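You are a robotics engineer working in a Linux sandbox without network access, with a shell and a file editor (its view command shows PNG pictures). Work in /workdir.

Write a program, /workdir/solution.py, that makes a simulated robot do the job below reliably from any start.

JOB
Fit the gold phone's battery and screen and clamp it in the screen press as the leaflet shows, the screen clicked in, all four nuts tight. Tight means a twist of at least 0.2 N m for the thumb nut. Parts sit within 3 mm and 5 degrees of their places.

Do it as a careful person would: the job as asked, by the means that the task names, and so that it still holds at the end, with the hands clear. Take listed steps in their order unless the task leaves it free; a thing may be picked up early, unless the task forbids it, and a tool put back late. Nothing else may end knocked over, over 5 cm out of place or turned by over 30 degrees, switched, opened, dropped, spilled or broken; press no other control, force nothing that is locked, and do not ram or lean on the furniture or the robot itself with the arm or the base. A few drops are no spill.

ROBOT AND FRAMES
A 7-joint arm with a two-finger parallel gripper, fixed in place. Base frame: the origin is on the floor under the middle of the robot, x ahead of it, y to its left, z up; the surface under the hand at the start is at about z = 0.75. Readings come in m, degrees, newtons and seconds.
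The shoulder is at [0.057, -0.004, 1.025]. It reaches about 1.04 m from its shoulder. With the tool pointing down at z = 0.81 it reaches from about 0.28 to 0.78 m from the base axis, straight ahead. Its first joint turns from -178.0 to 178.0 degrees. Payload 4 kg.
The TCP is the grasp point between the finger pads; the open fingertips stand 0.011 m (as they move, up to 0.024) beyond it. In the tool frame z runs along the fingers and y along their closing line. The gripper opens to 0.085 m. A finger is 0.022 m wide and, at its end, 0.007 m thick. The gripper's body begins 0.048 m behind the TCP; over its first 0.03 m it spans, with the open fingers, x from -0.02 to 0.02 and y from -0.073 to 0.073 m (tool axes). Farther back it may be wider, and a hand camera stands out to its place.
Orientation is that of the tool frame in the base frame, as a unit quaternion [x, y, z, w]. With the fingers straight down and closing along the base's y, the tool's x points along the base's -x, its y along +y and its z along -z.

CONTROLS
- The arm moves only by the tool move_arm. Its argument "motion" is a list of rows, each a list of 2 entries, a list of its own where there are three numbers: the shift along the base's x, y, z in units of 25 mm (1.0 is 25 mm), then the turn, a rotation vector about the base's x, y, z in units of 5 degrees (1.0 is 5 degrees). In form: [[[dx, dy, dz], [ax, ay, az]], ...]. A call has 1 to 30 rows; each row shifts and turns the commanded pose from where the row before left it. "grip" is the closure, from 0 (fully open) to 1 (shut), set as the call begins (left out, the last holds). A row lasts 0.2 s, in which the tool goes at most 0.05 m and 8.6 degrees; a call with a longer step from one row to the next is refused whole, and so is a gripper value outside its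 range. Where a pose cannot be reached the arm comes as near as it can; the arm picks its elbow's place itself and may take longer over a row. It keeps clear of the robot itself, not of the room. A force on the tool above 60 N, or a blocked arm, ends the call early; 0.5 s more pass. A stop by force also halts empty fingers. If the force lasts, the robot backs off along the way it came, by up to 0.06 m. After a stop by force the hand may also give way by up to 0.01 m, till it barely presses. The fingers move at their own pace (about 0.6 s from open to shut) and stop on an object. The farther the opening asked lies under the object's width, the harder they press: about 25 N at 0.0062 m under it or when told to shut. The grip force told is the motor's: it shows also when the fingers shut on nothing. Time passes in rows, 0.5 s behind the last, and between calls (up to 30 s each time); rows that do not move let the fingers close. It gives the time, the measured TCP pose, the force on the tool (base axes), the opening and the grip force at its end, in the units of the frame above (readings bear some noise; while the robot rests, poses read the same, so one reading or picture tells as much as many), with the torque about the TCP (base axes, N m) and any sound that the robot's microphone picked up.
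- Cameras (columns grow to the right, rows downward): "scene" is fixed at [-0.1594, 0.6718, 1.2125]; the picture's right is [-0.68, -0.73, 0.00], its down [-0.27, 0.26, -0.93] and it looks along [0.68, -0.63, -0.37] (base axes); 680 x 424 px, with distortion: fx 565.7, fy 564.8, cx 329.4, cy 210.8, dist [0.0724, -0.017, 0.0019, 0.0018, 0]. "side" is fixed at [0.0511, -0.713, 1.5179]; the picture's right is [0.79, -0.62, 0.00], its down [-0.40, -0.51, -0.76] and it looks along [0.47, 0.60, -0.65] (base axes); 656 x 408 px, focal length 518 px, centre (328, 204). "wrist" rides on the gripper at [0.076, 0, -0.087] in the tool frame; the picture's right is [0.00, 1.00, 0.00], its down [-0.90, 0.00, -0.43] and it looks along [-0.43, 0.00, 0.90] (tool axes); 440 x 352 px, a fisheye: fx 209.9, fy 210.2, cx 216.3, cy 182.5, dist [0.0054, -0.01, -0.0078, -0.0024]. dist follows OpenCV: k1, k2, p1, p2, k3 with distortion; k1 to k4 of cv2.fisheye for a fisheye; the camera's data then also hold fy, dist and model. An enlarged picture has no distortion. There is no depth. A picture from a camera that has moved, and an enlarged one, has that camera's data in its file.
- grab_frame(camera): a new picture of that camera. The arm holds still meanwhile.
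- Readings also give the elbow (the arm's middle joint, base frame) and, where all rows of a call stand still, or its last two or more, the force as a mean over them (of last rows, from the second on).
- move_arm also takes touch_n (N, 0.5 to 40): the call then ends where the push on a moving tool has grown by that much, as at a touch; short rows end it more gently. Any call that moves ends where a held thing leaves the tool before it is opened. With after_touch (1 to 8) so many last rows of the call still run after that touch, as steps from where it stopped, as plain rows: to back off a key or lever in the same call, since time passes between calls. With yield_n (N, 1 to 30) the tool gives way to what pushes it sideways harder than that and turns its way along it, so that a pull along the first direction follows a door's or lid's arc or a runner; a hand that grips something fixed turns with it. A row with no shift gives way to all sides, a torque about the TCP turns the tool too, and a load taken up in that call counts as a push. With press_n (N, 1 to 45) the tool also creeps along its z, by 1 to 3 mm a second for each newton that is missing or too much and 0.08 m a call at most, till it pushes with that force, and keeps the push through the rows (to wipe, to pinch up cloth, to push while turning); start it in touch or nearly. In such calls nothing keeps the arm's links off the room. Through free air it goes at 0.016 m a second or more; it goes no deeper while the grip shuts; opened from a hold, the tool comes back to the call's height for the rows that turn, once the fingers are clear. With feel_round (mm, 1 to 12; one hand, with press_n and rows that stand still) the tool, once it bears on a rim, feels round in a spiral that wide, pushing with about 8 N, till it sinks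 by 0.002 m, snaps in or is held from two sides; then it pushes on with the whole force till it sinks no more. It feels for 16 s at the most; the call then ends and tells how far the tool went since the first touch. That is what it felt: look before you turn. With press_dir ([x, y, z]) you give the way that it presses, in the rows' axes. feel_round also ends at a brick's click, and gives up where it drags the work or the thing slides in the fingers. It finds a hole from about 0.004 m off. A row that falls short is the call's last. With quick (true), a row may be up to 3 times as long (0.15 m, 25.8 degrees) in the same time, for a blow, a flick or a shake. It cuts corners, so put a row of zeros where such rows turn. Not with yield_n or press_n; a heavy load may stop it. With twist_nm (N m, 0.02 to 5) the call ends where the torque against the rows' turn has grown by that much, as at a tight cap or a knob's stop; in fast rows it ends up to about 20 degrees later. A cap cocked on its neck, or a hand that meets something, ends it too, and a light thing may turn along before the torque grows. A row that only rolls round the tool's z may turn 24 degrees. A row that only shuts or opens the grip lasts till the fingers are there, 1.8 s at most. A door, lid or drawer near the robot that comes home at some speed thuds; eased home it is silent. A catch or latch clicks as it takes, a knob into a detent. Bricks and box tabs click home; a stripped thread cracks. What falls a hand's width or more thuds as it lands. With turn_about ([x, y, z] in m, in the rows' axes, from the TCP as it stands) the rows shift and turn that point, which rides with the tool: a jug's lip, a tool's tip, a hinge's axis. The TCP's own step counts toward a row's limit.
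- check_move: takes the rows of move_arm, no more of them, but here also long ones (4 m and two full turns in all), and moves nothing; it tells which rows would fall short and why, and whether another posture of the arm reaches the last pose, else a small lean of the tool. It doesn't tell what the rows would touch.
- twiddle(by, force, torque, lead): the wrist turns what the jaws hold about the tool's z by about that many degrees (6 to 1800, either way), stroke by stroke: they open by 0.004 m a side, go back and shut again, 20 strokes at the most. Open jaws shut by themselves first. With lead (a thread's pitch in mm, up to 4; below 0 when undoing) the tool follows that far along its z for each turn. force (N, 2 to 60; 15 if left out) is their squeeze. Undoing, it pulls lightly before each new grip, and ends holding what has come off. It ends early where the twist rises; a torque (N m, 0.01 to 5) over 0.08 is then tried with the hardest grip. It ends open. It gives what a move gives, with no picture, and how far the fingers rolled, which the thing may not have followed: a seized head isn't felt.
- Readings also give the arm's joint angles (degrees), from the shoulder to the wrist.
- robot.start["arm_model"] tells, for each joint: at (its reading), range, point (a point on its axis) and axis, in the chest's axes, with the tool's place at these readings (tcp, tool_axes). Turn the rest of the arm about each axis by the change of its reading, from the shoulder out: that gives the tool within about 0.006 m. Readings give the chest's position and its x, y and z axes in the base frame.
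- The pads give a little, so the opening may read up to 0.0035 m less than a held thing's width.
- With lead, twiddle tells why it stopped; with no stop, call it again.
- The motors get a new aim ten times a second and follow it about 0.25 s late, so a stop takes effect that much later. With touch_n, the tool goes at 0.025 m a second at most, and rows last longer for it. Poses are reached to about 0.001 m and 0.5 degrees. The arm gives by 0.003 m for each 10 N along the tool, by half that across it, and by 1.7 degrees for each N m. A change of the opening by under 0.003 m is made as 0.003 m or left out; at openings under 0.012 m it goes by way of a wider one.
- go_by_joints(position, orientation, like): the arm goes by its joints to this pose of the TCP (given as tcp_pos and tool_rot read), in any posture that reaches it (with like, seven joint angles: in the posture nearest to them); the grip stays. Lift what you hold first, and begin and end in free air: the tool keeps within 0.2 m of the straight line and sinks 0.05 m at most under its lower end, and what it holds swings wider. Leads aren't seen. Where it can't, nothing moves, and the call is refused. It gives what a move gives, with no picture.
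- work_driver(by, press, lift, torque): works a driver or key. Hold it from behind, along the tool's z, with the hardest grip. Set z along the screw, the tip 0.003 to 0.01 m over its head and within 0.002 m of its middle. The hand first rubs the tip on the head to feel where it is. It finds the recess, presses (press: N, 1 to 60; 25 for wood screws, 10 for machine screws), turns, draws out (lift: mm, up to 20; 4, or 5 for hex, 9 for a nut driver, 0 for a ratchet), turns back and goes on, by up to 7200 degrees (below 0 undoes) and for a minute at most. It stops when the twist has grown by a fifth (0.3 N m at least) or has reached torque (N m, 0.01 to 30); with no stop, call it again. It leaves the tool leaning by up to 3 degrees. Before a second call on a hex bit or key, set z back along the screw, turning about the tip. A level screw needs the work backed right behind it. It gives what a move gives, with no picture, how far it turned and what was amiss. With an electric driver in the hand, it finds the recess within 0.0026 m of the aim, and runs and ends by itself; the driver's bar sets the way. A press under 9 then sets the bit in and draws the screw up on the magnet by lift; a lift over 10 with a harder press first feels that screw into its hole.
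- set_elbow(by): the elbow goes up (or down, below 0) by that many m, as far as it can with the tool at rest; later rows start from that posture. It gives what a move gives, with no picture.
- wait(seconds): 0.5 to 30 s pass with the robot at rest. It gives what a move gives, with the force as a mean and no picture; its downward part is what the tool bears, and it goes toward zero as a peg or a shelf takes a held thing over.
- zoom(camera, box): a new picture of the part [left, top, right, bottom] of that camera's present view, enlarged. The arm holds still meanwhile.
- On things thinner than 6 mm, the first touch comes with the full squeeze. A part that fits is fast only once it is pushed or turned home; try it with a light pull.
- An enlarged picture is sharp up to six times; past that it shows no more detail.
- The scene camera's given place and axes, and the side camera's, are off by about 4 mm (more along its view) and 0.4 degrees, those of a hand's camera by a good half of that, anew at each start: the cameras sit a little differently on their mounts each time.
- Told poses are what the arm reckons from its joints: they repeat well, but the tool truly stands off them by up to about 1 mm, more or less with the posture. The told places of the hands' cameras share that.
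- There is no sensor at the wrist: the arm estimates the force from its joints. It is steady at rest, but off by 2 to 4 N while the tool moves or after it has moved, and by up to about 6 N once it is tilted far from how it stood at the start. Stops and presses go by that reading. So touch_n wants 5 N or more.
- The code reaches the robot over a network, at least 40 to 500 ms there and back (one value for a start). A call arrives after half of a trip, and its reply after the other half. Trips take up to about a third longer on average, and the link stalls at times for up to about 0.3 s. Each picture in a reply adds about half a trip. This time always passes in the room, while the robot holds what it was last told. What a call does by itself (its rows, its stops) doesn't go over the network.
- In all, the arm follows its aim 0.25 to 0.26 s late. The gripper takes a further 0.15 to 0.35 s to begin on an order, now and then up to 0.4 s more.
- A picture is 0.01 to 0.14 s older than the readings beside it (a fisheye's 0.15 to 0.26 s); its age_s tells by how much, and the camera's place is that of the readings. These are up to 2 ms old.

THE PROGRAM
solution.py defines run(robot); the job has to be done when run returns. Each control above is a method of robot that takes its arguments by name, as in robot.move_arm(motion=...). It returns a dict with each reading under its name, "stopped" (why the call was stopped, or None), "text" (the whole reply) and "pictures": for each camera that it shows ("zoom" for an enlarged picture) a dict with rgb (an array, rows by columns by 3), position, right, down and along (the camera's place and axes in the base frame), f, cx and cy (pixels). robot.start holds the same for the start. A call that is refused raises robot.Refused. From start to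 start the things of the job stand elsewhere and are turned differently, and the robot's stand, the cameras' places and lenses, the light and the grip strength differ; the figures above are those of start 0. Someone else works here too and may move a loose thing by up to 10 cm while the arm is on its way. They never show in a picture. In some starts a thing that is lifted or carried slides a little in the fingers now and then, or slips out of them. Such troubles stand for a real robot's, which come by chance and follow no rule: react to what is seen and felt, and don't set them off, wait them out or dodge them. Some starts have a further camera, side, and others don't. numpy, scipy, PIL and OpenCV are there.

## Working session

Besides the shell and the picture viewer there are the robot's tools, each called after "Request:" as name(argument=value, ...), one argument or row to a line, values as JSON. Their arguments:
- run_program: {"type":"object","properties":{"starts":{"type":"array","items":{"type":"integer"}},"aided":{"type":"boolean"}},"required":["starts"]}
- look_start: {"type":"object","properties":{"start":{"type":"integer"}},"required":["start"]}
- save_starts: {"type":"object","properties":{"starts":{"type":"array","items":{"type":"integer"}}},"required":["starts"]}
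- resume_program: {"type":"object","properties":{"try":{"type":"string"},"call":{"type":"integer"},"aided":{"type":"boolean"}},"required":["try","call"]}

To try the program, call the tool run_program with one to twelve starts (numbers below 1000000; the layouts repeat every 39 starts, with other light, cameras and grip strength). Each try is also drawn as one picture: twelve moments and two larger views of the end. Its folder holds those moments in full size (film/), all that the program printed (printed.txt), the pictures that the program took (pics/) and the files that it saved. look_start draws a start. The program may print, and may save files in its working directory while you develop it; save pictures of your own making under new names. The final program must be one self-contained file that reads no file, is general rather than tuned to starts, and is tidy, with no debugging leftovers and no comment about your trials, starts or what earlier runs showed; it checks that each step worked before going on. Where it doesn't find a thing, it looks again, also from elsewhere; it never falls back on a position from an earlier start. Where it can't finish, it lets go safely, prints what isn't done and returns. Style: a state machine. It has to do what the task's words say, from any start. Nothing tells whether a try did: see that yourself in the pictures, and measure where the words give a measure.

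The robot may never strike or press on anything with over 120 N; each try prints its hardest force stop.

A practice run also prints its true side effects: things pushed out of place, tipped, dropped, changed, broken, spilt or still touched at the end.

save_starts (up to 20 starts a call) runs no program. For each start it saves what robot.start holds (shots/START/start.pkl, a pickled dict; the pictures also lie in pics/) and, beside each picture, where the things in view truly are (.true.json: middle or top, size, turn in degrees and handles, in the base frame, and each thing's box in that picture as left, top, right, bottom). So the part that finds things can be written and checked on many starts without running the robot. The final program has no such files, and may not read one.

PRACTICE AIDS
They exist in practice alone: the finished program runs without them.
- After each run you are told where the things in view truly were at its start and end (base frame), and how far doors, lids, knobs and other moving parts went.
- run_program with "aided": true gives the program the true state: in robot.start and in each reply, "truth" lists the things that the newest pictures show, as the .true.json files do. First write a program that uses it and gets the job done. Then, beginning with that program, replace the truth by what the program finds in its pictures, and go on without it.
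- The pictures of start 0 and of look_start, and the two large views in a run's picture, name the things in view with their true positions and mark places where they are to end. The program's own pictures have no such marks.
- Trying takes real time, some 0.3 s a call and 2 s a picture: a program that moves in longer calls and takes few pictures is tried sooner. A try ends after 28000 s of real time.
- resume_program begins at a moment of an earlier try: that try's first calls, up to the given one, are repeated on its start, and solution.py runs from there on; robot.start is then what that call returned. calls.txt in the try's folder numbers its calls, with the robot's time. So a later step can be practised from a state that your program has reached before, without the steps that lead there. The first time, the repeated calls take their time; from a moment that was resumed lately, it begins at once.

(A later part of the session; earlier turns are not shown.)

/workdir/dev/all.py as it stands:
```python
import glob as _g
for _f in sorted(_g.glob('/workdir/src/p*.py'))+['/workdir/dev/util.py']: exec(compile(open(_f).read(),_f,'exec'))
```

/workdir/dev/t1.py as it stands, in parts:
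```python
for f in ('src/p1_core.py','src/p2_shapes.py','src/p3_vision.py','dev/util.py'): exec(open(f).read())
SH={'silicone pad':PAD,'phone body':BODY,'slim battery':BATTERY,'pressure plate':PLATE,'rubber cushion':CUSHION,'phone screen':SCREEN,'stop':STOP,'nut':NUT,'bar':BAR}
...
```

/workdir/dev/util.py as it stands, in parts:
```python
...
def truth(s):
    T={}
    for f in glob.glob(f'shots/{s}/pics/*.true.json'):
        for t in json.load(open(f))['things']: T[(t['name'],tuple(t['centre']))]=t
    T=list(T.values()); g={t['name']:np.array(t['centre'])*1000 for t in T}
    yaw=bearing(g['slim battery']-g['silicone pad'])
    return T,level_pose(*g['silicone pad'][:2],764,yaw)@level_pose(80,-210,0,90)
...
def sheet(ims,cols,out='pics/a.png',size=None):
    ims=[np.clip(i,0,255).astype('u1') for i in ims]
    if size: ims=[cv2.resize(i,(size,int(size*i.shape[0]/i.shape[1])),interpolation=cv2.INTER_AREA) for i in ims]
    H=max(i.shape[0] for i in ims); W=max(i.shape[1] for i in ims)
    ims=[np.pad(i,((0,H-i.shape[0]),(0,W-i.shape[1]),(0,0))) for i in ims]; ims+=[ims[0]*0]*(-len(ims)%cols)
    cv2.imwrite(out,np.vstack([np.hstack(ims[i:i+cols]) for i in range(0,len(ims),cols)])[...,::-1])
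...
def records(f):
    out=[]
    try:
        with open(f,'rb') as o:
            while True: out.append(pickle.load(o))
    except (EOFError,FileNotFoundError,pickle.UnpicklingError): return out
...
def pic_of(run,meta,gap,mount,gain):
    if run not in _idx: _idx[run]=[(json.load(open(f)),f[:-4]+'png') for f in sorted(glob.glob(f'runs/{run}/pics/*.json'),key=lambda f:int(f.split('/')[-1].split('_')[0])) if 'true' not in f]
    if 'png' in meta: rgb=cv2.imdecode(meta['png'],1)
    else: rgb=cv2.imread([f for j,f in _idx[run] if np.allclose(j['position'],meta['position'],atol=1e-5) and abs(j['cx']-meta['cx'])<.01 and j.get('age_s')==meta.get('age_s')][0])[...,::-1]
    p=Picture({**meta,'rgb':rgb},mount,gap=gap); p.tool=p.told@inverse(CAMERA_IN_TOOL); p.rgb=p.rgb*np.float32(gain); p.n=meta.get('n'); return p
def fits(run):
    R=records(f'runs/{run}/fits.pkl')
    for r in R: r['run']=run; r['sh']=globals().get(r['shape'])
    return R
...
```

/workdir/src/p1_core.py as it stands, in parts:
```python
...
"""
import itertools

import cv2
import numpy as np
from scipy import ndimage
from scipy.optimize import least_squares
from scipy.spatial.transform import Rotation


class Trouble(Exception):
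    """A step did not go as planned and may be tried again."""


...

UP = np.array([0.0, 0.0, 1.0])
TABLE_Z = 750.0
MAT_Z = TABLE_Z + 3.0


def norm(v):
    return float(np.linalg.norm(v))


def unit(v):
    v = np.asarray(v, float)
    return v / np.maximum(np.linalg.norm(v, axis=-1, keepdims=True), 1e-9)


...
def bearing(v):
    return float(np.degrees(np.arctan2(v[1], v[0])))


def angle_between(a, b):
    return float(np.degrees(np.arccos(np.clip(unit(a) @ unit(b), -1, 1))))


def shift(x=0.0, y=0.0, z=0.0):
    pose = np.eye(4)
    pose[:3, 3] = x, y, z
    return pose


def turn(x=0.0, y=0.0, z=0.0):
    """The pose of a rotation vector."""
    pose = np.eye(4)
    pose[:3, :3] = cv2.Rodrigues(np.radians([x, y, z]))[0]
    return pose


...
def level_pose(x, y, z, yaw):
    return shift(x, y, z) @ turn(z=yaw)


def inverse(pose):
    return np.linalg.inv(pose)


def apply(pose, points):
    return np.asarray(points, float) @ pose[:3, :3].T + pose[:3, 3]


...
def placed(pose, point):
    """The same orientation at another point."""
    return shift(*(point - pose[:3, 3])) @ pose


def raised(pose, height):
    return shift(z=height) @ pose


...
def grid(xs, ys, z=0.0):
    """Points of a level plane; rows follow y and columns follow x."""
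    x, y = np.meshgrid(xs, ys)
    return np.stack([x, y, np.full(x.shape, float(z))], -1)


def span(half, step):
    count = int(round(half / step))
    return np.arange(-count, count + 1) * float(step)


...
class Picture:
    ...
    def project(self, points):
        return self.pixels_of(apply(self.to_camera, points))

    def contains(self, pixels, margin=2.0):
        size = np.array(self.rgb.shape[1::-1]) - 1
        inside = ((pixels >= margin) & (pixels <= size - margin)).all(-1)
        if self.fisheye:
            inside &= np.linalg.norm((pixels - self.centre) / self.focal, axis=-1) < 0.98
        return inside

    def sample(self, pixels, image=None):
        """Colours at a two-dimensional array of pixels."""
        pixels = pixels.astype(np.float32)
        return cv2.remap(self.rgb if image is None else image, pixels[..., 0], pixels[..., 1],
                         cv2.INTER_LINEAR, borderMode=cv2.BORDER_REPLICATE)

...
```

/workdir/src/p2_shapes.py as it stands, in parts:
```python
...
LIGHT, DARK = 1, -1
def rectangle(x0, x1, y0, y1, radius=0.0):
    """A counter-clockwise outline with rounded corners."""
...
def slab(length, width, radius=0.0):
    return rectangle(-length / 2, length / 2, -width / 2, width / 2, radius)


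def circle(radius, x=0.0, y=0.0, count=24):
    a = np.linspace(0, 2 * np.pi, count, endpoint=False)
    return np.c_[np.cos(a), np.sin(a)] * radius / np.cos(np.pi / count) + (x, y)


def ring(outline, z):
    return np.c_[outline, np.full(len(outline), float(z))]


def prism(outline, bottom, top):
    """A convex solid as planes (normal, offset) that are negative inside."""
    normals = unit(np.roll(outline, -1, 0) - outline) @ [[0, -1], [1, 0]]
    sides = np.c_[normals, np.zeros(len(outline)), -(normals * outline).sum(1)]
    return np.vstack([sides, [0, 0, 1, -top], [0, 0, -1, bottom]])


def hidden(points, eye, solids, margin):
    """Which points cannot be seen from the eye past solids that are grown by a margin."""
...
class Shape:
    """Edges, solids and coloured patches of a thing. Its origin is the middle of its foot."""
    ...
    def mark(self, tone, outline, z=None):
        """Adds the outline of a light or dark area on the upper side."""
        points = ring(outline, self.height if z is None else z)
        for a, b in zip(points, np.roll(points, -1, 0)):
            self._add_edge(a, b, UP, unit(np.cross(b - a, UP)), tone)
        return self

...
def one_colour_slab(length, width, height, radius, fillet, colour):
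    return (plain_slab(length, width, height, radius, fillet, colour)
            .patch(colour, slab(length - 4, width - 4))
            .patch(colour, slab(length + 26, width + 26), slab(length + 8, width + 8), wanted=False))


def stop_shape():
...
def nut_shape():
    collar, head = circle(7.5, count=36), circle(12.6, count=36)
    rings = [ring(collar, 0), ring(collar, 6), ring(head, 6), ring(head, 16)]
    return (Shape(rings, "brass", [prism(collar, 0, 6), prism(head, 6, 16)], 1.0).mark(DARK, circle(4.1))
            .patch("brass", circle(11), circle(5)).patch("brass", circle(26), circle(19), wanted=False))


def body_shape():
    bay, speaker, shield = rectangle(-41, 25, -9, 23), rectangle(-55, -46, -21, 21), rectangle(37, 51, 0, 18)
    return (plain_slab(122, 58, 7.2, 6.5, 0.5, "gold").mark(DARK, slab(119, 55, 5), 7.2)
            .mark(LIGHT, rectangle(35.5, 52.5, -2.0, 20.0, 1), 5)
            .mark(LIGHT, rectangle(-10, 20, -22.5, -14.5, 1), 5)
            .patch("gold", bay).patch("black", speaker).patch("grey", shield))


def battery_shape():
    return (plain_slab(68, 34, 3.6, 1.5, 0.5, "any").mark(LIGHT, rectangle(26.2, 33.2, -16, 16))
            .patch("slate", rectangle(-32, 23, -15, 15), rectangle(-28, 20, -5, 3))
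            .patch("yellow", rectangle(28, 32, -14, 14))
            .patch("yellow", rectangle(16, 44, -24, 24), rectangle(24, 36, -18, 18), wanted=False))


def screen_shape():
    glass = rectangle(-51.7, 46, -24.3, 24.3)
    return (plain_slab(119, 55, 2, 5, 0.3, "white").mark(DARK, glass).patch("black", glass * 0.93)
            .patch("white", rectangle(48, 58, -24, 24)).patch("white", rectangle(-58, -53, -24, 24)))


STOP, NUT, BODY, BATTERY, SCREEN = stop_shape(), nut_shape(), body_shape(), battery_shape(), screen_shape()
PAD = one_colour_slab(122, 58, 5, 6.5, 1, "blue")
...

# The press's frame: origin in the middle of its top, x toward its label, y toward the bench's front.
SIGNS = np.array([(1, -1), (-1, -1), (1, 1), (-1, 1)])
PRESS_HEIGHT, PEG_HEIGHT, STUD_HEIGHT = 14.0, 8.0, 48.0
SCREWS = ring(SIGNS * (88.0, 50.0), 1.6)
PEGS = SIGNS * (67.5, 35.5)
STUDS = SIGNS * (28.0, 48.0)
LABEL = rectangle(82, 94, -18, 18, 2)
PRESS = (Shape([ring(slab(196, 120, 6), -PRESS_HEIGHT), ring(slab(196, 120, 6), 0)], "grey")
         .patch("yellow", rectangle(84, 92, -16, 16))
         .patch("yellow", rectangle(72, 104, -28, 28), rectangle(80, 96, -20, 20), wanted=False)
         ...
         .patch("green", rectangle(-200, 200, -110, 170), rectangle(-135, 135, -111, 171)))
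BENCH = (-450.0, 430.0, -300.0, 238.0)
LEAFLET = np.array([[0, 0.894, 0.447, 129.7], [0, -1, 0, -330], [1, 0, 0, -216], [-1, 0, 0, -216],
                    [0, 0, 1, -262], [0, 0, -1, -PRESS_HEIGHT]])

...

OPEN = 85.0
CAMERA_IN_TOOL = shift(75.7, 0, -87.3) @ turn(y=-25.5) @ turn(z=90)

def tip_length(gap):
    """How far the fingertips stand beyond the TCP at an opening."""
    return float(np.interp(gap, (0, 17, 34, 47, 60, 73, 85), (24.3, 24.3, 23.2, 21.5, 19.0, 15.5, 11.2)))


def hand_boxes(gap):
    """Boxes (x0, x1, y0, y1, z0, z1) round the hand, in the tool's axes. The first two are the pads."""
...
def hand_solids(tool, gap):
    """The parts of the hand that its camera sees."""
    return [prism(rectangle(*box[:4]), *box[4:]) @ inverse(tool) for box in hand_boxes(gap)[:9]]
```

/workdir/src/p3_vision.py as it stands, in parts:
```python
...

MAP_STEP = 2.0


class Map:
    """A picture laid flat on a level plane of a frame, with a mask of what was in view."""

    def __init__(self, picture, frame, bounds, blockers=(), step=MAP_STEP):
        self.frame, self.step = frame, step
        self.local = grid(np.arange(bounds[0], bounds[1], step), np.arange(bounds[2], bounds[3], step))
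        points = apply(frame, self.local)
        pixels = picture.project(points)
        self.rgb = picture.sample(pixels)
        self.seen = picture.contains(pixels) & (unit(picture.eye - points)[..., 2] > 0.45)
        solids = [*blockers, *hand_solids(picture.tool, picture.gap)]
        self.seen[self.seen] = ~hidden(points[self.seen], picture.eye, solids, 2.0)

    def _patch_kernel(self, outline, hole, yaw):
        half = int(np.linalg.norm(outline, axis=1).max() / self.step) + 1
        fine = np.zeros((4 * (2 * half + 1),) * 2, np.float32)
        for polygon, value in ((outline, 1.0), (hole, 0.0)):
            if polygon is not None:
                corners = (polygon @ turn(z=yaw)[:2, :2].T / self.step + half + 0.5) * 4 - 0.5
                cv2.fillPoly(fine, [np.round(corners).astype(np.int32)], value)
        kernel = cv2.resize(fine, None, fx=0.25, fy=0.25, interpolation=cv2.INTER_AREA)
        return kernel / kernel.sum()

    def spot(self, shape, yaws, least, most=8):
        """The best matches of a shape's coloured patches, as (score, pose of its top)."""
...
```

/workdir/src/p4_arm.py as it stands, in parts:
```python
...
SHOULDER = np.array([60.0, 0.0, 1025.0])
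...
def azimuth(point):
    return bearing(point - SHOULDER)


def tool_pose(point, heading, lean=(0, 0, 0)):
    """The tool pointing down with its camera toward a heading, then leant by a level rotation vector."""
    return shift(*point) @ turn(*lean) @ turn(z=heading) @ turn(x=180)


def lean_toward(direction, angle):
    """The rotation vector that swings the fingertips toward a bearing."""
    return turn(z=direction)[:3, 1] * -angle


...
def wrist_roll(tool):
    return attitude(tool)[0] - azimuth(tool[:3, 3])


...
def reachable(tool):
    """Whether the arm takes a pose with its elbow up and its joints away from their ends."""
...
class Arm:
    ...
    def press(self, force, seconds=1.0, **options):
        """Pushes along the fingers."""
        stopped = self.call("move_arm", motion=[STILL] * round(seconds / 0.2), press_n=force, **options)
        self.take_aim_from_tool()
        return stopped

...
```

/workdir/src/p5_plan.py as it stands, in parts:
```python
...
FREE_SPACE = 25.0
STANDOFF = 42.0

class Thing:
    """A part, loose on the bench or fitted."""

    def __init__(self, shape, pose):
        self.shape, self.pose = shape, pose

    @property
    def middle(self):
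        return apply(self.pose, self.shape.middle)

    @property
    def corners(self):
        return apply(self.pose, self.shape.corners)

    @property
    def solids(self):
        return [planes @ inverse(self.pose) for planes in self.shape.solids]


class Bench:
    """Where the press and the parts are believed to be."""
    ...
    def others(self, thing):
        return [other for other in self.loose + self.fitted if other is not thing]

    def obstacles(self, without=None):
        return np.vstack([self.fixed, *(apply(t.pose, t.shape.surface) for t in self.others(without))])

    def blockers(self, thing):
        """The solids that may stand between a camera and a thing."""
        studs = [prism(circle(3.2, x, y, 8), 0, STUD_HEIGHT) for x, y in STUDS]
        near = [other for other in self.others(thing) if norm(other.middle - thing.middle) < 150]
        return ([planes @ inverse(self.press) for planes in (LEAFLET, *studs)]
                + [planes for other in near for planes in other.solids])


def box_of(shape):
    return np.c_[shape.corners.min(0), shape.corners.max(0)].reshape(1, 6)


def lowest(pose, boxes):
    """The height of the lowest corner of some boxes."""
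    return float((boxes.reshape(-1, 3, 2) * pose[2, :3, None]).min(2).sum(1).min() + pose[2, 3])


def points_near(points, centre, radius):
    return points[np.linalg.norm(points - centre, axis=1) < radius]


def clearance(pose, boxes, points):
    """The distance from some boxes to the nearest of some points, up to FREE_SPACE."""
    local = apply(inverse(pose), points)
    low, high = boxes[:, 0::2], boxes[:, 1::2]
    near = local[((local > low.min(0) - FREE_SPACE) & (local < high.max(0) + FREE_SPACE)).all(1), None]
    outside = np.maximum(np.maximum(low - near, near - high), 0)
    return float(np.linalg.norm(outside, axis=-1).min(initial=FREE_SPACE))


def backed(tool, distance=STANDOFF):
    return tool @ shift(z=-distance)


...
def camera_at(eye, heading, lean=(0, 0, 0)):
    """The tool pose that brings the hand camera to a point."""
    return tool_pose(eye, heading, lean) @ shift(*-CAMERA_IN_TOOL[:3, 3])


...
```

View /workdir/pics/a.png

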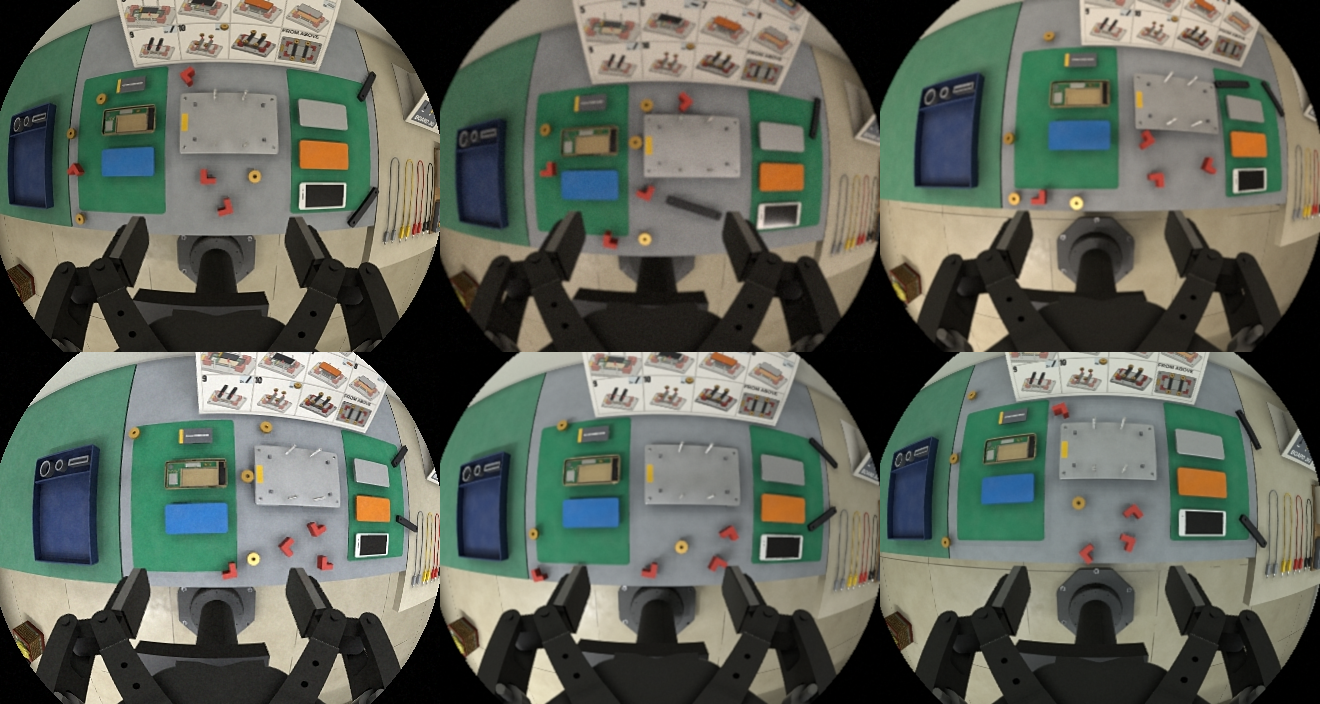

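```bash
cd /workdir && cp -r src src_old1 && python - <<'E'
import re
s=open('src/p3_vision.py').read()
a=s.index('class Map:'); b=s.index('    def _patch_kernel')
s=s[:a]+'''class Map:
    """Pictures laid flat on a level plane of a frame, each place as the steepest view shows it."""

    def __init__(self, pictures, frame, bounds, blockers=(), step=2.0):
        self.frame, self.step = frame, step
        self.local = grid(np.arange(bounds[0], bounds[1], step), np.arange(bounds[2], bounds[3], step))
        points = apply(frame, self.local)
        self.rgb, steepest = np.zeros(points.shape, np.float32), np.zeros(points.shape[:2])
        for picture in pictures:
            pixels, steepness = picture.project(points), unit(picture.eye - points)[..., 2]
            better = picture.contains(pixels) & (steepness > np.maximum(steepest, 0.45))
            solids = [*blockers, *hand_solids(picture.tool, picture.gap)]
            better[better] = ~hidden(points[better], picture.eye, solids, 3.0)
            self.rgb[better], steepest[better] = picture.sample(pixels)[better], steepness[better]
        self.seen = steepest > 0

'''+s[b:]
s=s.replace('MAP_STEP = 2.0\n\n\n','')
open('src/p3_vision.py','w').write(s)
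E
python - <<'E'
exec(open('/workdir/dev/all.py').read())
import os; os.chdir('/workdir')
T,P=truth(6)
for t in T[:16]: print({k:v for k,v in t.items() if k not in('box',)})
E
```

```text
{'name': 'corner stop', 'centre': [0.51, 0.065, 0.762], 'size': [0.028, 0.028, 0.024], 'yaw': 142.0, 'tilt': 0, 'foot_top_z': [0.75, 0.774]}
{'name': 'corner stop', 'centre': [0.808, 0.325, 0.765], 'size': [0.028, 0.028, 0.024], 'yaw': 80.0, 'tilt': 0, 'foot_top_z': [0.753, 0.777]}
{'name': 'corner stop', 'centre': [0.732, 0.298, 0.765], 'size': [0.028, 0.028, 0.024], 'yaw': -12.0, 'tilt': 0, 'foot_top_z': [0.753, 0.777]}
{'name': 'corner stop', 'centre': [0.544, -0.013, 0.762], 'size': [0.028, 0.028, 0.024], 'yaw': 64.0, 'tilt': 0, 'foot_top_z': [0.75, 0.774]}
{'name': 'silicone pad', 'centre': [0.606, 0.185, 0.763], 'size': [0.122, 0.058, 0.005], 'yaw': -90.0, 'tilt': 0, 'foot_top_z': [0.761, 0.766]}
{'name': 'phone body', 'centre': [0.694, 0.185, 0.765], 'size': [0.122, 0.058, 0.007], 'yaw': -90.0, 'tilt': 0, 'foot_top_z': [0.761, 0.768]}
{'name': 'slim battery', 'centre': [0.776, 0.185, 0.763], 'size': [0.068, 0.034, 0.004], 'yaw': -90.0, 'tilt': 0, 'foot_top_z': [0.761, 0.765]}
{'name': 'rubber cushion', 'centre': [0.615, -0.232, 0.764], 'size': [0.122, 0.058, 0.006], 'yaw': -91.0, 'tilt': 0, 'foot_top_z': [0.761, 0.767]}
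{'name': 'pressure plate', 'centre': [0.703, -0.233, 0.765], 'size': [0.122, 0.058, 0.009], 'yaw': -91.0, 'tilt': 0, 'foot_top_z': [0.761, 0.77]}
{'name': 'clamp bar', 'centre': [0.534, -0.343, 0.759], 'size': [0.018, 0.118, 0.012], 'yaw': 68.0, 'tilt': 0, 'foot_top_z': [0.753, 0.765]}
{'name': 'clamp bar', 'centre': [0.784, -0.361, 0.759], 'size': [0.018, 0.118, 0.012], 'yaw': 142.0, 'tilt': 0, 'foot_top_z': [0.753, 0.765]}
{'name': 'phone screen', 'centre': [0.529, -0.231, 0.762], 'size': [0.119, 0.055, 0.002], 'yaw': -91.0, 'tilt': 0, 'foot_top_z': [0.761, 0.763]}
{'name': 'thumb nut', 'centre': [0.468, 0.286, 0.758], 'size': [0.026, 0.025, 0.016], 'yaw': 73.0, 'tilt': 0, 'foot_top_z': [0.75, 0.766]}
{'name': 'thumb nut', 'centre': [0.769, 0.096, 0.761], 'size': [0.026, 0.025, 0.016], 'yaw': -38.0, 'tilt': 49, 'foot_top_z': [0.742, 0.779]}
{'name': 'thumb nut', 'centre': [0.562, 0.061, 0.758], 'size': [0.026, 0.025, 0.016], 'yaw': -24.0, 'tilt': 0, 'foot_top_z': [0.75, 0.766]}
{'name': 'thumb nut', 'centre': [0.54, 0.131, 0.761], 'size': [0.026, 0.025, 0.016], 'yaw': -157.0, 'tilt': 0, 'foot_top_z': [0.753, 0.769]}
```

```bash
cd /workdir && python - <<'E'
s=open('src/p1_core.py').read()
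s=s.replace('import itertools\n','import itertools\nfrom collections import namedtuple\n').replace('from scipy.optimize import least_squares\n','from scipy.optimize import least_squares\nfrom scipy.spatial import cKDTree\n')
open('src/p1_core.py','w').write(s)

s=open('src/p2_shapes.py').read()
a=s.index('STOP, NUT, BODY, BATTERY, SCREEN = '); b=s.index("# The press's frame")
s=s[:a]+'''def bar_shape():
    return (one_colour_slab(118, 18, 12, 3, 0.5, "black")
            .mark(DARK, circle(3.3, -48, 0, 20)).mark(DARK, circle(3.3, 48, 0, 20)))


# ---------------------------------------------------------------- the parts

# A way to hold a part: the point between the pads, the hand camera's bearing, the width held, how far
# the tips go beyond the point, and a cost. Only a pinch that costs nothing will do for fitting the part.
Pinch = namedtuple("Pinch", "point heading width depth cost")


def pinches(point, across, width, depth, cost=0):
    return [Pinch(point, across + side, width, depth, cost) for side in (90, -90)]


def pinches_across(width, height, tips):
    return [pinch for x in (0, -20, 20, -40, 40)
            for pinch in pinches((x, 0, height / 2), 90, width, height / 2 - tips, abs(x) / 2)]


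class Kind:
    """A kind of part and how it is handled.

    entry: the height over the press at which its foot first meets what guides it to its place
    lean: how far the hand may lean while fitting it
    spins: turns about its upright axis that leave it the same
    yaws: turns that its colours alone do not tell apart
    tumbles: the ways in which it can lie other than upright, as rotation vectors
    squeeze: how far under its width the jaws are set"""

    def __init__(self, name, shape, holds, entry, lean=0, spins=(0,), yaws=(0,), tumbles=(), squeeze=OPEN):
        self.name, self.shape, self.pinches, self.entry, self.lean = name, shape, holds, entry, lean
        self.spins, self.yaws, self.squeeze = spins, yaws, squeeze
        self.rests = [turn(*vector) for vector in ((0, 0, 0), *tumbles)]


STOP = Kind("corner stop", stop_shape(),
            pinches((-8, 0, 15), 90, 28, 9) + pinches((0, -8, 15), 0, 28, 9)
            + pinches((12, -8, 15), 90, 12, 9, 30) + pinches((-8, 12, 15), 0, 12, 9, 30),
            PEG_HEIGHT, yaws=range(0, 360, 30), tumbles=[(90, 0, 0), (0, -90, 0), (-90, 0, 0), (0, 90, 0), (180, 0, 0)])
PAD = Kind("silicone pad", one_colour_slab(122, 58, 5, 6.5, 1, "blue"), pinches_across(58, 5, 1.2), 24, lean=25)
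BODY = Kind("phone body", body_shape(), pinches_across(58, 7, 1.5), 24, lean=25)
BATTERY = Kind("battery", battery_shape(), pinches((0, 0, 2), 0, 68, 1) + pinches((0, 0, 2), 90, 34, 1, 10), 13, lean=20)
SCREEN = Kind("screen", screen_shape(), pinches_across(55, 2, -2), 24, lean=10, squeeze=3)
CUSHION = Kind("cushion", one_colour_slab(122, 58, 6, 6.5, 1, "orange"), pinches_across(58, 6, 1.5), 24, lean=25)
PLATE = Kind("pressure plate", one_colour_slab(122, 58, 9, 6.5, 1, "grey"), pinches_across(58, 9, 1.5), 24, lean=25)
BAR = Kind("clamp bar", bar_shape(), pinches_across(18, 12, 3), STUD_HEIGHT, spins=(0, 180),
           tumbles=[(90, 0, 0)])
NUT = Kind("thumb nut", nut_shape(), [Pinch((0, 0, 11), 0, 25.5, 6, 0)], STUD_HEIGHT, spins=range(0, 360, 15),
           yaws=range(0, 360, 45), tumbles=[(0, 49, 0), (0, -49, 0), (0, 90, 0), (0, -90, 0), (180, 0, 0)])
KINDS = STOP, PAD, BODY, BATTERY, SCREEN, CUSHION, PLATE, BAR, NUT


# ---------------------------------------------------------------- the press and its bench

'''+s[b:]
s=s.replace('PRESS_HEIGHT, PEG_HEIGHT, STUD_HEIGHT = 14.0, 8.0, 48.0\n','').replace('OPEN = 85.0\n','')
s=s.replace("BENCH = (-450.0, 430.0, -300.0, 238.0)\n","BENCH = (-450.0, 430.0, -300.0, 238.0)\nMATS = np.array([(-355, -132, -130, 190), (130, 350, -130, 190)])\n")
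open('src/p2_shapes.py','w').write(s)
s=open('src/p1_core.py').read()
s=s.replace('''UP = np.array([0.0, 0.0, 1.0])
TABLE_Z = 750.0
MAT_Z = TABLE_Z + 3.0
''','''UP = np.array([0.0, 0.0, 1.0])
''').replace('''

class Trouble(''','''
TABLE_Z = 750.0
MAT_Z = TABLE_Z + 3.0
RISER_Z = MAT_Z + 8.0
PRESS_HEIGHT, PEG_HEIGHT, STUD_HEIGHT = 14.0, 8.0, 48.0
OPEN = 85.0


class Trouble(''')
open('src/p1_core.py','w').write(s)
E
cat > dev/s2.py <<'E'
exec(open('dev/all.py').read())
ims=[]
for k in (0,3,4):
    run=f'014_start{k}'
    rep=records(f'runs/{run}/replies.pkl'); F=records(f'runs/{run}/fits.pkl')[0]
    metas=[p for n,_,r in rep if n=='grab_frame' for c,p in r['pictures'].items() if c=='wrist']
    p=pic_of(run,metas[1],85,F['mount'],F['gain'])
    m=Map([p],raised(F['press'],-12),(-460,460,-300,260),step=1.4)
    im=m.rgb.clip(0,255).astype('u1').copy()
    for r in list(MATS)+[BENCH]:
        cv2.rectangle(im,(int((r[0]+460)/1.4),int((r[2]+300)/1.4)),(int((r[1]+460)/1.4),int((r[3]+300)/1.4)),(255,0,255),1)
    ims.append(im)
sheet(ims,2)
E
rm -f pics/a.png; python dev/s2.py
```

```text
(no output)
```

View /workdir/pics/a.png

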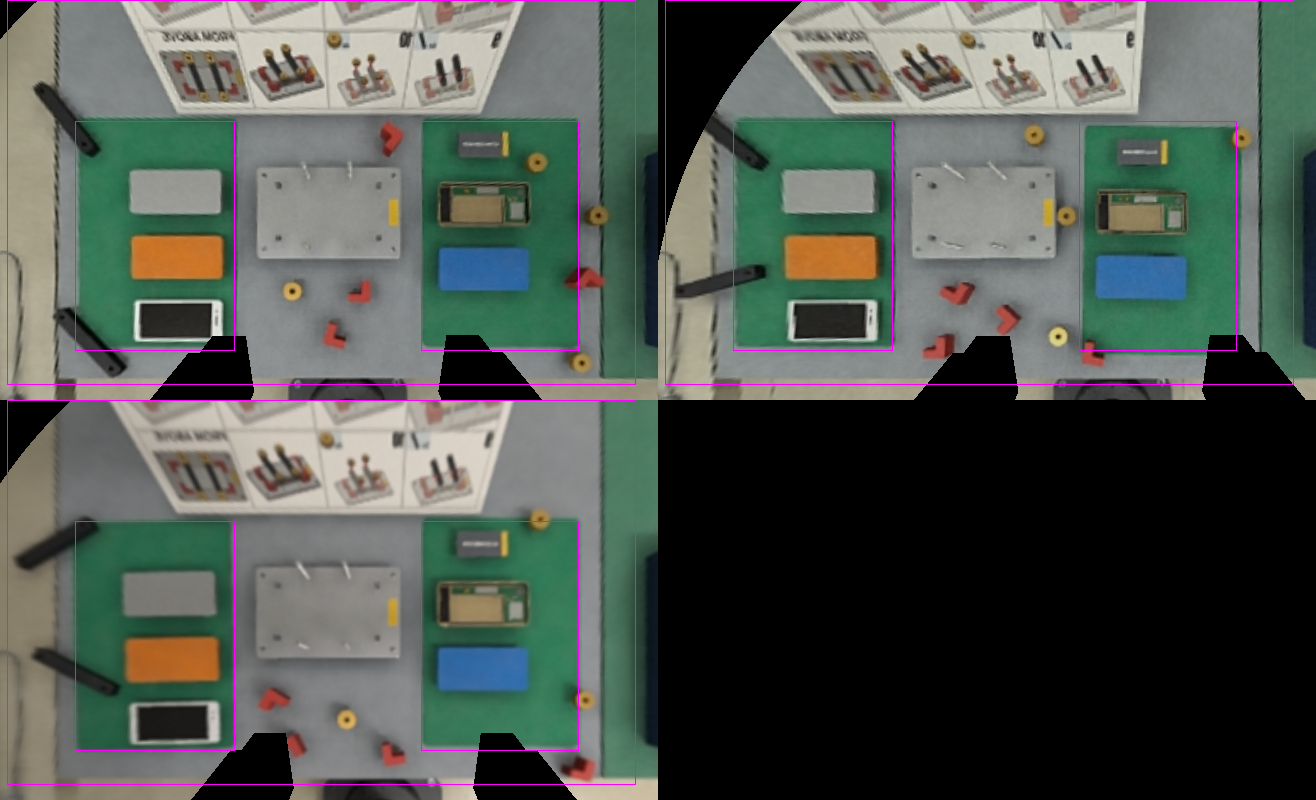

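```bash
cd /workdir && python - <<'E'
s=open('src/p2_shapes.py').read()
s=s.replace("BENCH = (-450.0, 430.0, -300.0, 238.0)","BENCH = (-470.0, 436.0, -320.0, 236.0)")
s=s.replace('''PRESS = (Shape([ring(slab(196, 120, 6), -PRESS_HEIGHT), ring(slab(196, 120, 6), 0)], "grey")
''','''PRESS = (Shape([ring(slab(196, 120, 6), -PRESS_HEIGHT), ring(slab(196, 120, 6), 0)], "grey").mark(DARK, LABEL)
''')
open('src/p2_shapes.py','w').write(s)

s=open('src/p5_plan.py').read()
a=s.index('class Thing:'); b=s.index('    @property\n    def middle')
s=s[:a]+'''class Thing:
    """A part, loose on the bench or fitted. Its pose is rough till it has been measured."""

    def __init__(self, kind, pose):
        self.kind, self.shape, self.pose = kind, kind.shape, pose
        self.measured = False

'''+s[b:]
a=s.index('    def blockers(self, thing):'); b=s.index('def box_of')
s=s[:a]+'''    def blockers(self, thing):
        """The solids that may stand between a camera and a thing."""
        studs = [prism(circle(3.2, x, y, 8), 0, STUD_HEIGHT) for x, y in STUDS]
        foot = thing.corners[:, 2].min()
        near = [other for other in self.others(thing)
                if norm(other.middle - thing.middle) < 150 and other.corners[:, 2].max() > foot + 8]
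        return ([planes @ inverse(self.press) for planes in (LEAFLET, *studs)]
                + [planes for other in near for planes in other.solids])

    def add_riser(self, thing):
        """Notes the block on which a flat part is laid out."""
        length, width = thing.shape.size[:2] / 2 - 9
        self.fixed = np.vstack([self.fixed, apply(placed(thing.pose, np.r_[thing.pose[:2, 3], RISER_Z]),
                                                  grid(span(length, 4), span(width, 4)).reshape(-1, 3))])

    def floors(self, points):
        """The height of the bench top or the mat under each point."""
        x, y, _ = apply(inverse(self.press), points).T[..., None]
        on_mat = (x > MATS[:, 0]) & (x < MATS[:, 1]) & (y > MATS[:, 2]) & (y < MATS[:, 3])
        return np.where(on_mat.any(-1), MAT_Z, TABLE_Z)

    def set_down(self, thing, pose):
        """A pose of a thing, moved up or down till it rests on what lies under it."""
        corners, points = apply(pose, thing.shape.corners), self.obstacles(thing)
        under = cKDTree(apply(pose, thing.shape.surface * 0.7)[:, :2]).query(points[:, :2], distance_upper_bound=3)[0]
        return raised(pose, points[under < 3, 2].max(initial=self.floors(corners).max()) - corners[:, 2].min())


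'''+s[b:]
s+='''

def plan_overlook(point, height):
    """A tool pose from which the hand camera looks down on a point, or from as near as the arm reaches."""
    outward = azimuth(point)
    for back, lean in itertools.product(range(0, 400, 30), (25, 15, 5, -5, 35)):
        tool = camera_at(point + UP * height - turn(z=outward)[:3, 0] * back, outward, lean_toward(outward, lean))
        if reachable(tool):
            return tool
    raise Trouble("the bench cannot be overlooked")


# The part's pose, the tool's pose on it, how it is pinched, the opening on the way there, and whether
# the part can be fitted as held, without being put down and taken anew.
Grasp = namedtuple("Grasp", "pose tool pinch opening final")
STEEPEST = 56.0
LIFT = 40.0


def slant_of(tool):
    return angle_between(tool[:3, 2], -UP)


def finger_room(tool, gap, points):
    """The hand's distance from the points that stand higher than its fingertips."""
    boxes = hand_boxes(gap)
    return clearance(tool, boxes, points[points[:, 2] > lowest(tool, boxes) - 0.5])


def plan_grasp(bench, thing, target, roll_now):
    """The best way to take a thing that is to go to a target, and its cost.

    A thing that lies awkwardly is taken with the hand leaning, or with the jaws a little askew."""
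    kind, points = thing.kind, bench.obstacles(thing)
    here = points_near(points, thing.middle, 380)
    there = points_near(points[points[:, 2] > target[2, 3] + 8], target[:3, 3], 380)
    options = []
    for pinch, spin, lean, twist, skew in itertools.product(kind.pinches, kind.spins, span(138, 6),
                                                            (0, -14, 14, -26, 26), (0, -7, 7, -14, 14)):
        final = pinch.cost == twist == skew == 0 and abs(lean) <= kind.lean
        if len(kind.spins) < 4 or twist == skew == 0:
            cost = pinch.cost + abs(lean) + 2 * abs(twist) + 5 * abs(skew) + (0 if final else 50)
            options.append((cost, pinch, spin, lean, twist, skew, final))
    best = (np.inf, None)
    for cost, pinch, spin, lean, twist, skew, final in sorted(options, key=lambda option: option[0]):
        if cost >= best[0]:
            break
        pose = thing.pose @ turn(z=spin)
        tool = (pose @ tool_pose(pinch.point, pinch.heading + twist) @ turn(x=skew) @ turn(y=lean)
                @ shift(z=pinch.depth - tip_length(pinch.width)))
        if slant_of(tool) > STEEPEST:
            continue
        shut = hand_boxes(pinch.width)
        tips = apply(tool, ring(slab(30, pinch.width + 30), tip_length(pinch.width)))
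        floor = max(bench.floors(tips).max(), thing.corners[:, 2].min() + min(0, pinch.point[2] - pinch.depth - 1))
        rise = max(0.0, floor + 0.8 - lowest(tool, shut[:4]))
        tool = raised(tool, rise)
        if (rise > pinch.depth + 2.5 or lowest(tool, shut[4:]) < floor + 10
                or not all(reachable(pose) for pose in (tool, backed(tool), raised(tool, LIFT)))):
            continue
        cost += slant_of(tool) / 4 + abs(wrist_roll(tool) - roll_now) / 15 + 2 * rise
        seat = target @ inverse(pose) @ tool
        if final:
            room = finger_room(seat, pinch.width + 6, there) if reachable(seat) and reachable(raised(seat, 50)) else 0
            final = room > 2
            cost += abs(wrist_roll(seat)) / 15 + 3 * max(0, 8 - room) if final else 50
        across = pinch.width + 22 * np.tan(np.radians(abs(twist))) + abs(skew) / 4
        for slack, penalty in ((14, 0), (7, 20)):
            opening = min(across + slack, OPEN)
            room = min(finger_room(tool, pinch.width, here) + 1.5,
                       *(finger_room(backed(tool, back), opening, here) for back in (0, 20, STANDOFF)))
            total = cost + penalty + 4 * max(0, 6 - room) ** 2
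            if room > 0.5 and total < best[0]:
                best = (total, Grasp(pose, tool, pinch, opening, final))
    return best


def plan_parking(bench, thing, in_tool, opening, now):
    """A tool pose that sets a held thing down with room round it, upright if the hand can lean that far."""
    rests = [rest for rest in thing.kind.rests if slant_of(rest @ inverse(in_tool)) <= STEEPEST + 4]
    rest = rests[0] if rests else placed(now @ in_tool, np.zeros(3))
    points, box, hand = bench.obstacles(thing), box_of(thing.shape), hand_boxes(opening)
    spots = apply(bench.press, grid(span(340, 10), np.arange(-110, 200, 10), -PRESS_HEIGHT)).reshape(-1, 3)
    free = cKDTree(points[:, :2]).query(spots[:, :2])[0] - thing.shape.size[1] / 2
    costs = (np.linalg.norm(spots - now[:3, 3], axis=1) + np.linalg.norm(spots - bench.press[:3, 3], axis=1)) / 12
    costs += np.maximum(np.abs(np.linalg.norm((spots - SHOULDER)[:, :2], axis=1) - 480) - 130, 0)
    best = (np.inf, None)
    for index in np.argsort(costs):
        if free[index] < 6 or costs[index] + 8 * max(0, FREE_SPACE - free[index]) >= best[0]:
            continue
        for yaw in range(0, 360, 30):
            pose = level_pose(*spots[index], bearing(bench.press[:3, 0]) + yaw) @ rest @ shift(*-thing.shape.middle)
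            rim = apply(pose, thing.shape.corners + 10 * unit(thing.shape.corners - thing.shape.middle))
            floors = bench.floors(rim)
            pose = raised(pose, floors.max() - apply(pose, thing.shape.corners)[:, 2].min())
            tool = pose @ inverse(in_tool)
            if (np.ptp(floors) or apply(inverse(bench.press), rim)[:, 1].max() > BENCH[3] - 20
                    or not all(reachable(way) for way in (tool, backed(tool), raised(tool, LIFT)))):
                continue
            room = min(clearance(raised(pose, 6), box, points), clearance(tool, hand, points) + 10)
            cost = costs[index] + 8 * (FREE_SPACE - room) + abs(wrist_roll(tool) - wrist_roll(now)) / 10
            if rest is not thing.kind.rests[0]:
                cost += abs(abs(wrist_roll(tool)) - 90)
            if room > 12 and cost < best[0]:
                best = (cost, tool)
    if best[1] is None:
        raise Trouble("there is no room to put a part down")
    return best[1]
'''
open('src/p5_plan.py','w').write(s)
E
cat > dev/g1.py <<'E'
exec(open('dev/all.py').read())
NAMES={'silicone pad':PAD,'phone body':BODY,'slim battery':BATTERY,'pressure plate':PLATE,'rubber cushion':CUSHION,'phone screen':SCREEN,'corner stop':STOP,'thumb nut':NUT,'clamp bar':BAR}
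def bench_of(s):
    T,P=truth(s); b=Bench(P)
    for t in T:
        k=NAMES[t['name']]; th=Thing(k,level_pose(*np.array(t['centre'])*1000-k.shape.middle,t['yaw']+(90 if k is BAR else 180))); b.loose.append(th)
        if k not in(STOP,NUT,BAR): th.pose[2,3]=RISER_Z; b.add_riser(th)
    return b
def target_of(b,k):
    P=b.press
    if k is STOP: return P@level_pose(*PEGS[0],0,bearing(-SIGNS[0])-45)@shift(8,8,0)
    if k is BAR: return P@level_pose(28,0,29,90)
    if k is NUT: p=apply(P,(28,48,45)); return level_pose(*p,azimuth(p)+115)
    return raised(P,7)
if __name__=='__main__':
  for s in range(20):
    b=bench_of(s); out=[]; t0=time.time()
    for th in b.loose:
        c,g=plan_grasp(b,th,target_of(b,th.kind),0)
        r=norm((th.middle-SHOULDER)[:2])
        if g is None: out.append(f'{th.kind.name} r{r:.0f} NONE'); continue
        if c>30:
            rel=inverse(g.pose@tool_pose(g.pinch.point,g.pinch.heading))@g.tool; e=Rotation.from_matrix(rel[:3,:3]).as_euler('ZXY',degrees=True)
            txt=f'{th.kind.name.split()[-1]} r{r:.0f} c{c:.0f} tw{e[0]:.0f} sk{e[1]:.0f} l{e[2]:.0f} x{g.pinch.point[0]} {"F" if g.final else ""}'
            if not g.final:
                try: plan_parking(b,th,inverse(g.tool)@g.pose,g.opening,g.tool)
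                except Trouble: txt+=' NOPARK'
            out.append(txt)
    print(s,len(b.loose),'%.0fs'%(time.time()-t0),' | '.join(out))
E
python dev/g1.py
```

```text
0 16 3s stop r626 c58 tw-0 sk0 l0 x-8  | bar r757 c66 tw-0 sk0 l12 x0 
1 16 5s stop r385 c52 tw0 sk0 l-0 x-8  | stop r564 c80 tw14 sk0 l-0 x-8  | nut r481 c67 tw0 sk0 l-0 x0 F
2 16 6s stop r497 c62 tw0 sk0 l-0 x0 F | bar r814 c158 tw26 sk0 l36 x0  | bar r731 c62 tw0 sk0 l6 x0  | nut r748 c67 tw-0 sk0 l12 x0 
3 16 6s bar r817 c75 tw-0 sk0 l18 x0  | nut r522 c171 tw-0 sk0 l54 x0 
4 16 4s bar r763 c126 tw-14 sk0 l30 x0 
5 16 3s bar r791 c107 tw-0 sk0 l30 x-20  | nut r826 c80 tw-0 sk0 l24 x0 
6 16 5s stop r816 c82 tw-0 sk0 l24 x0  | stop r735 c60 tw-0 sk0 l6 x-8  | bar r809 c158 tw26 sk0 l36 x0  | nut r715 c58 tw-0 sk0 l6 x0 
7 16 3s stop r587 c34 tw-0 sk0 l-0 x0 F | plate r737 c42 tw-0 sk0 l12 x0 F | bar r876 c116 tw-0 sk0 l42 x0  | nut r726 c58 tw-0 sk0 l6 x0 
8 16 2s nut r496 c71 tw0 sk0 l-0 x0 F
9 16 5s bar r776 c132 tw0 sk14 l-0 x0  | nut r757 c85 tw0 sk0 l24 x0 
10 16 4s stop r714 c97 tw0 sk-7 l-6 x0  | bar r751 c79 tw-0 sk0 l18 x0  | bar r827 c124 tw-0 sk0 l48 x0 
11 16 5s stop r625 c89 tw-0 sk0 l6 x12  | stop r678 c112 tw-14 sk0 l12 x-8  | bar r737 c89 tw-0 sk0 l24 x0  | bar r861 c95 tw-0 sk0 l30 x0 
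12 16 6s bar r783 c125 tw-14 sk0 l30 x0  | clamp bar r894 NONE
13 16 5s stop r668 c51 tw0 sk0 l0 x-8  | bar r773 c88 tw-0 sk0 l24 x0  | nut r839 c138 tw-0 sk0 l48 x0  | nut r750 c65 tw-0 sk0 l12 x0 
14 16 3s bar r718 c65 tw-0 sk0 l0 x-20 
15 16 5s stop r388 c39 tw-0 sk0 l0 x0 F | bar r758 c100 tw-0 sk7 l6 x0 
16 16 6s stop r390 c38 tw0 sk0 l0 x0 F | bar r605 c89 tw0 sk0 l0 x-20  | nut r675 c70 tw-0 sk0 l-12 x0 
17 16 5s stop r493 c45 tw-0 sk0 l0 x0 F | bar r728 c61 tw0 sk0 l6 x0  | bar r850 c95 tw-0 sk0 l30 x0 
18 16 5s bar r695 c34 tw-0 sk0 l0 x0 F | nut r536 c150 tw-0 sk0 l54 x0 
19 16 5s pad r514 c65 tw-0 sk0 l-0 x20  | bar r768 c73 tw-0 sk0 l12 x0  | nut r807 c92 tw0 sk0 l30 x0 
```

```bash
cd /workdir && python - <<'E'
s=open('src/p5_plan.py').read()
s=s.replace("(0, -14, 14, -26, 26), (0, -7, 7, -14, 14))","span(52, 13), span(12, 6))")
s=s.replace("final = pinch.cost == twist == skew == 0 and abs(lean) <= kind.lean","final = pinch.cost < 10 and twist == skew == 0 and abs(lean) <= kind.lean")
s=s.replace("if len(kind.spins) < 4 or twist == skew == 0:","if kind is BAR or twist == skew == 0:")
s=s.replace("across = pinch.width + 22 * np.tan(np.radians(abs(twist))) + abs(skew) / 4","across = (pinch.width + 22 * abs(np.sin(np.radians(twist)))) / np.cos(np.radians(twist)) + abs(skew) / 4")
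s=s.replace("A thing that lies awkwardly is taken with the hand leaning, or with the jaws a little askew.","A thing that lies awkwardly is taken with the hand leaning. A bar may also be taken\n    with the jaws askew, as it swings into line when they shut.")
open('src/p5_plan.py','w').write(s)
s=open('src/p2_shapes.py').read()
s=s.replace("Only a pinch that costs nothing will do for fitting the part.","Only a pinch that costs under 10 will do for fitting the part.")
s=s.replace('''[Pinch((0, 0, 11), 0, 25.5, 6, 0)], STUD_HEIGHT, spins=range(0, 360, 15),
           yaws=range(0, 360, 45), tumbles''','''[Pinch((x, 0, 11), 0, 25.5, 6, 2 * abs(x)) for x in (0, -4, 4)],
           STUD_HEIGHT, spins=range(0, 360, 15), yaws=range(0, 360, 45),
           tumbles''')
open('src/p2_shapes.py','w').write(s)
E
cat > dev/g2.py <<'E'
__name__='x'; exec(open('dev/g1.py').read())
for s in range(20):
    b=bench_of(s)
    for th in b.loose:
        r=norm((th.middle-SHOULDER)[:2])
        if th.kind is BAR and r>750:
            t0=time.time(); c,g=plan_grasp(b,th,target_of(b,th.kind),0)
            a=angle_between(th.pose[:3,0],(th.middle-SHOULDER)*(1,1,0)); txt=f'{s} r{r:.0f} radial {min(a,180-a):.0f} at {apply(inverse(b.press),th.middle).round()} {time.time()-t0:.0f}s'
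            if g:
                rel=inverse(g.pose@tool_pose(g.pinch.point,g.pinch.heading))@g.tool; e=Rotation.from_matrix(rel[:3,:3]).as_euler('ZXY',degrees=True)
                txt+=f' c{c:.0f} tw{e[0]:.0f} sk{e[1]:.0f} l{e[2]:.0f} x{g.pinch.point[0]} op{g.opening:.0f}'
            print(txt)
E
python dev/g2.py
```

```text
0 r757 radial 8 at [-360. -126.   -6.] 0s c66 tw-0 sk0 l12 x0 op32
2 r814 radial 79 at [-326.  -66.   -5.] 1s c158 tw26 sk0 l36 x0 op45
3 r817 radial 12 at [-357. -103.   -5.] 0s c75 tw-0 sk0 l18 x0 op32
4 r763 radial 82 at [-373.  -92.   -6.] 0s c123 tw-0 sk12 l-0 x0 op35
5 r791 radial 58 at [-380. -104.   -8.] 0s c107 tw-0 sk0 l30 x-20 op32
6 r809 radial 79 at [-336.  -98.   -5.] 1s c158 tw26 sk0 l36 x0 op45
7 r876 radial 41 at [-355.  -71.   -6.] 0s c116 tw-0 sk0 l42 x0 op32
9 r776 radial 80 at [-301. -103.   -5.] 0s c120 tw0 sk12 l-0 x0 op35
10 r751 radial 65 at [-222.  -78.   -5.] 0s c79 tw-0 sk0 l18 x0 op32
10 r827 radial 56 at [-357.  -61.   -5.] 0s c122 tw13 sk0 l30 x0 op38
11 r861 radial 24 at [-300. -156.   -5.] 0s c95 tw-0 sk0 l30 x0 op32
12 r783 radial 72 at [-352.   46.   -5.] 1s c123 tw-13 sk0 l30 x0 op38
12 r894 radial 78 at [-379.  -83.   -6.] 2s c201 tw-39 sk0 l48 x0 op55
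13 r773 radial 60 at [-311. -120.   -5.] 0s c88 tw-0 sk0 l24 x0 op32
15 r758 radial 70 at [-253. -100.   -5.] 0s c94 tw0 sk6 l6 x0 op34
17 r850 radial 22 at [-318. -117.   -5.] 0s c95 tw-0 sk0 l30 x0 op32
19 r768 radial 35 at [-368.  -51.   -8.] 0s c73 tw-0 sk0 l12 x0 op32
```

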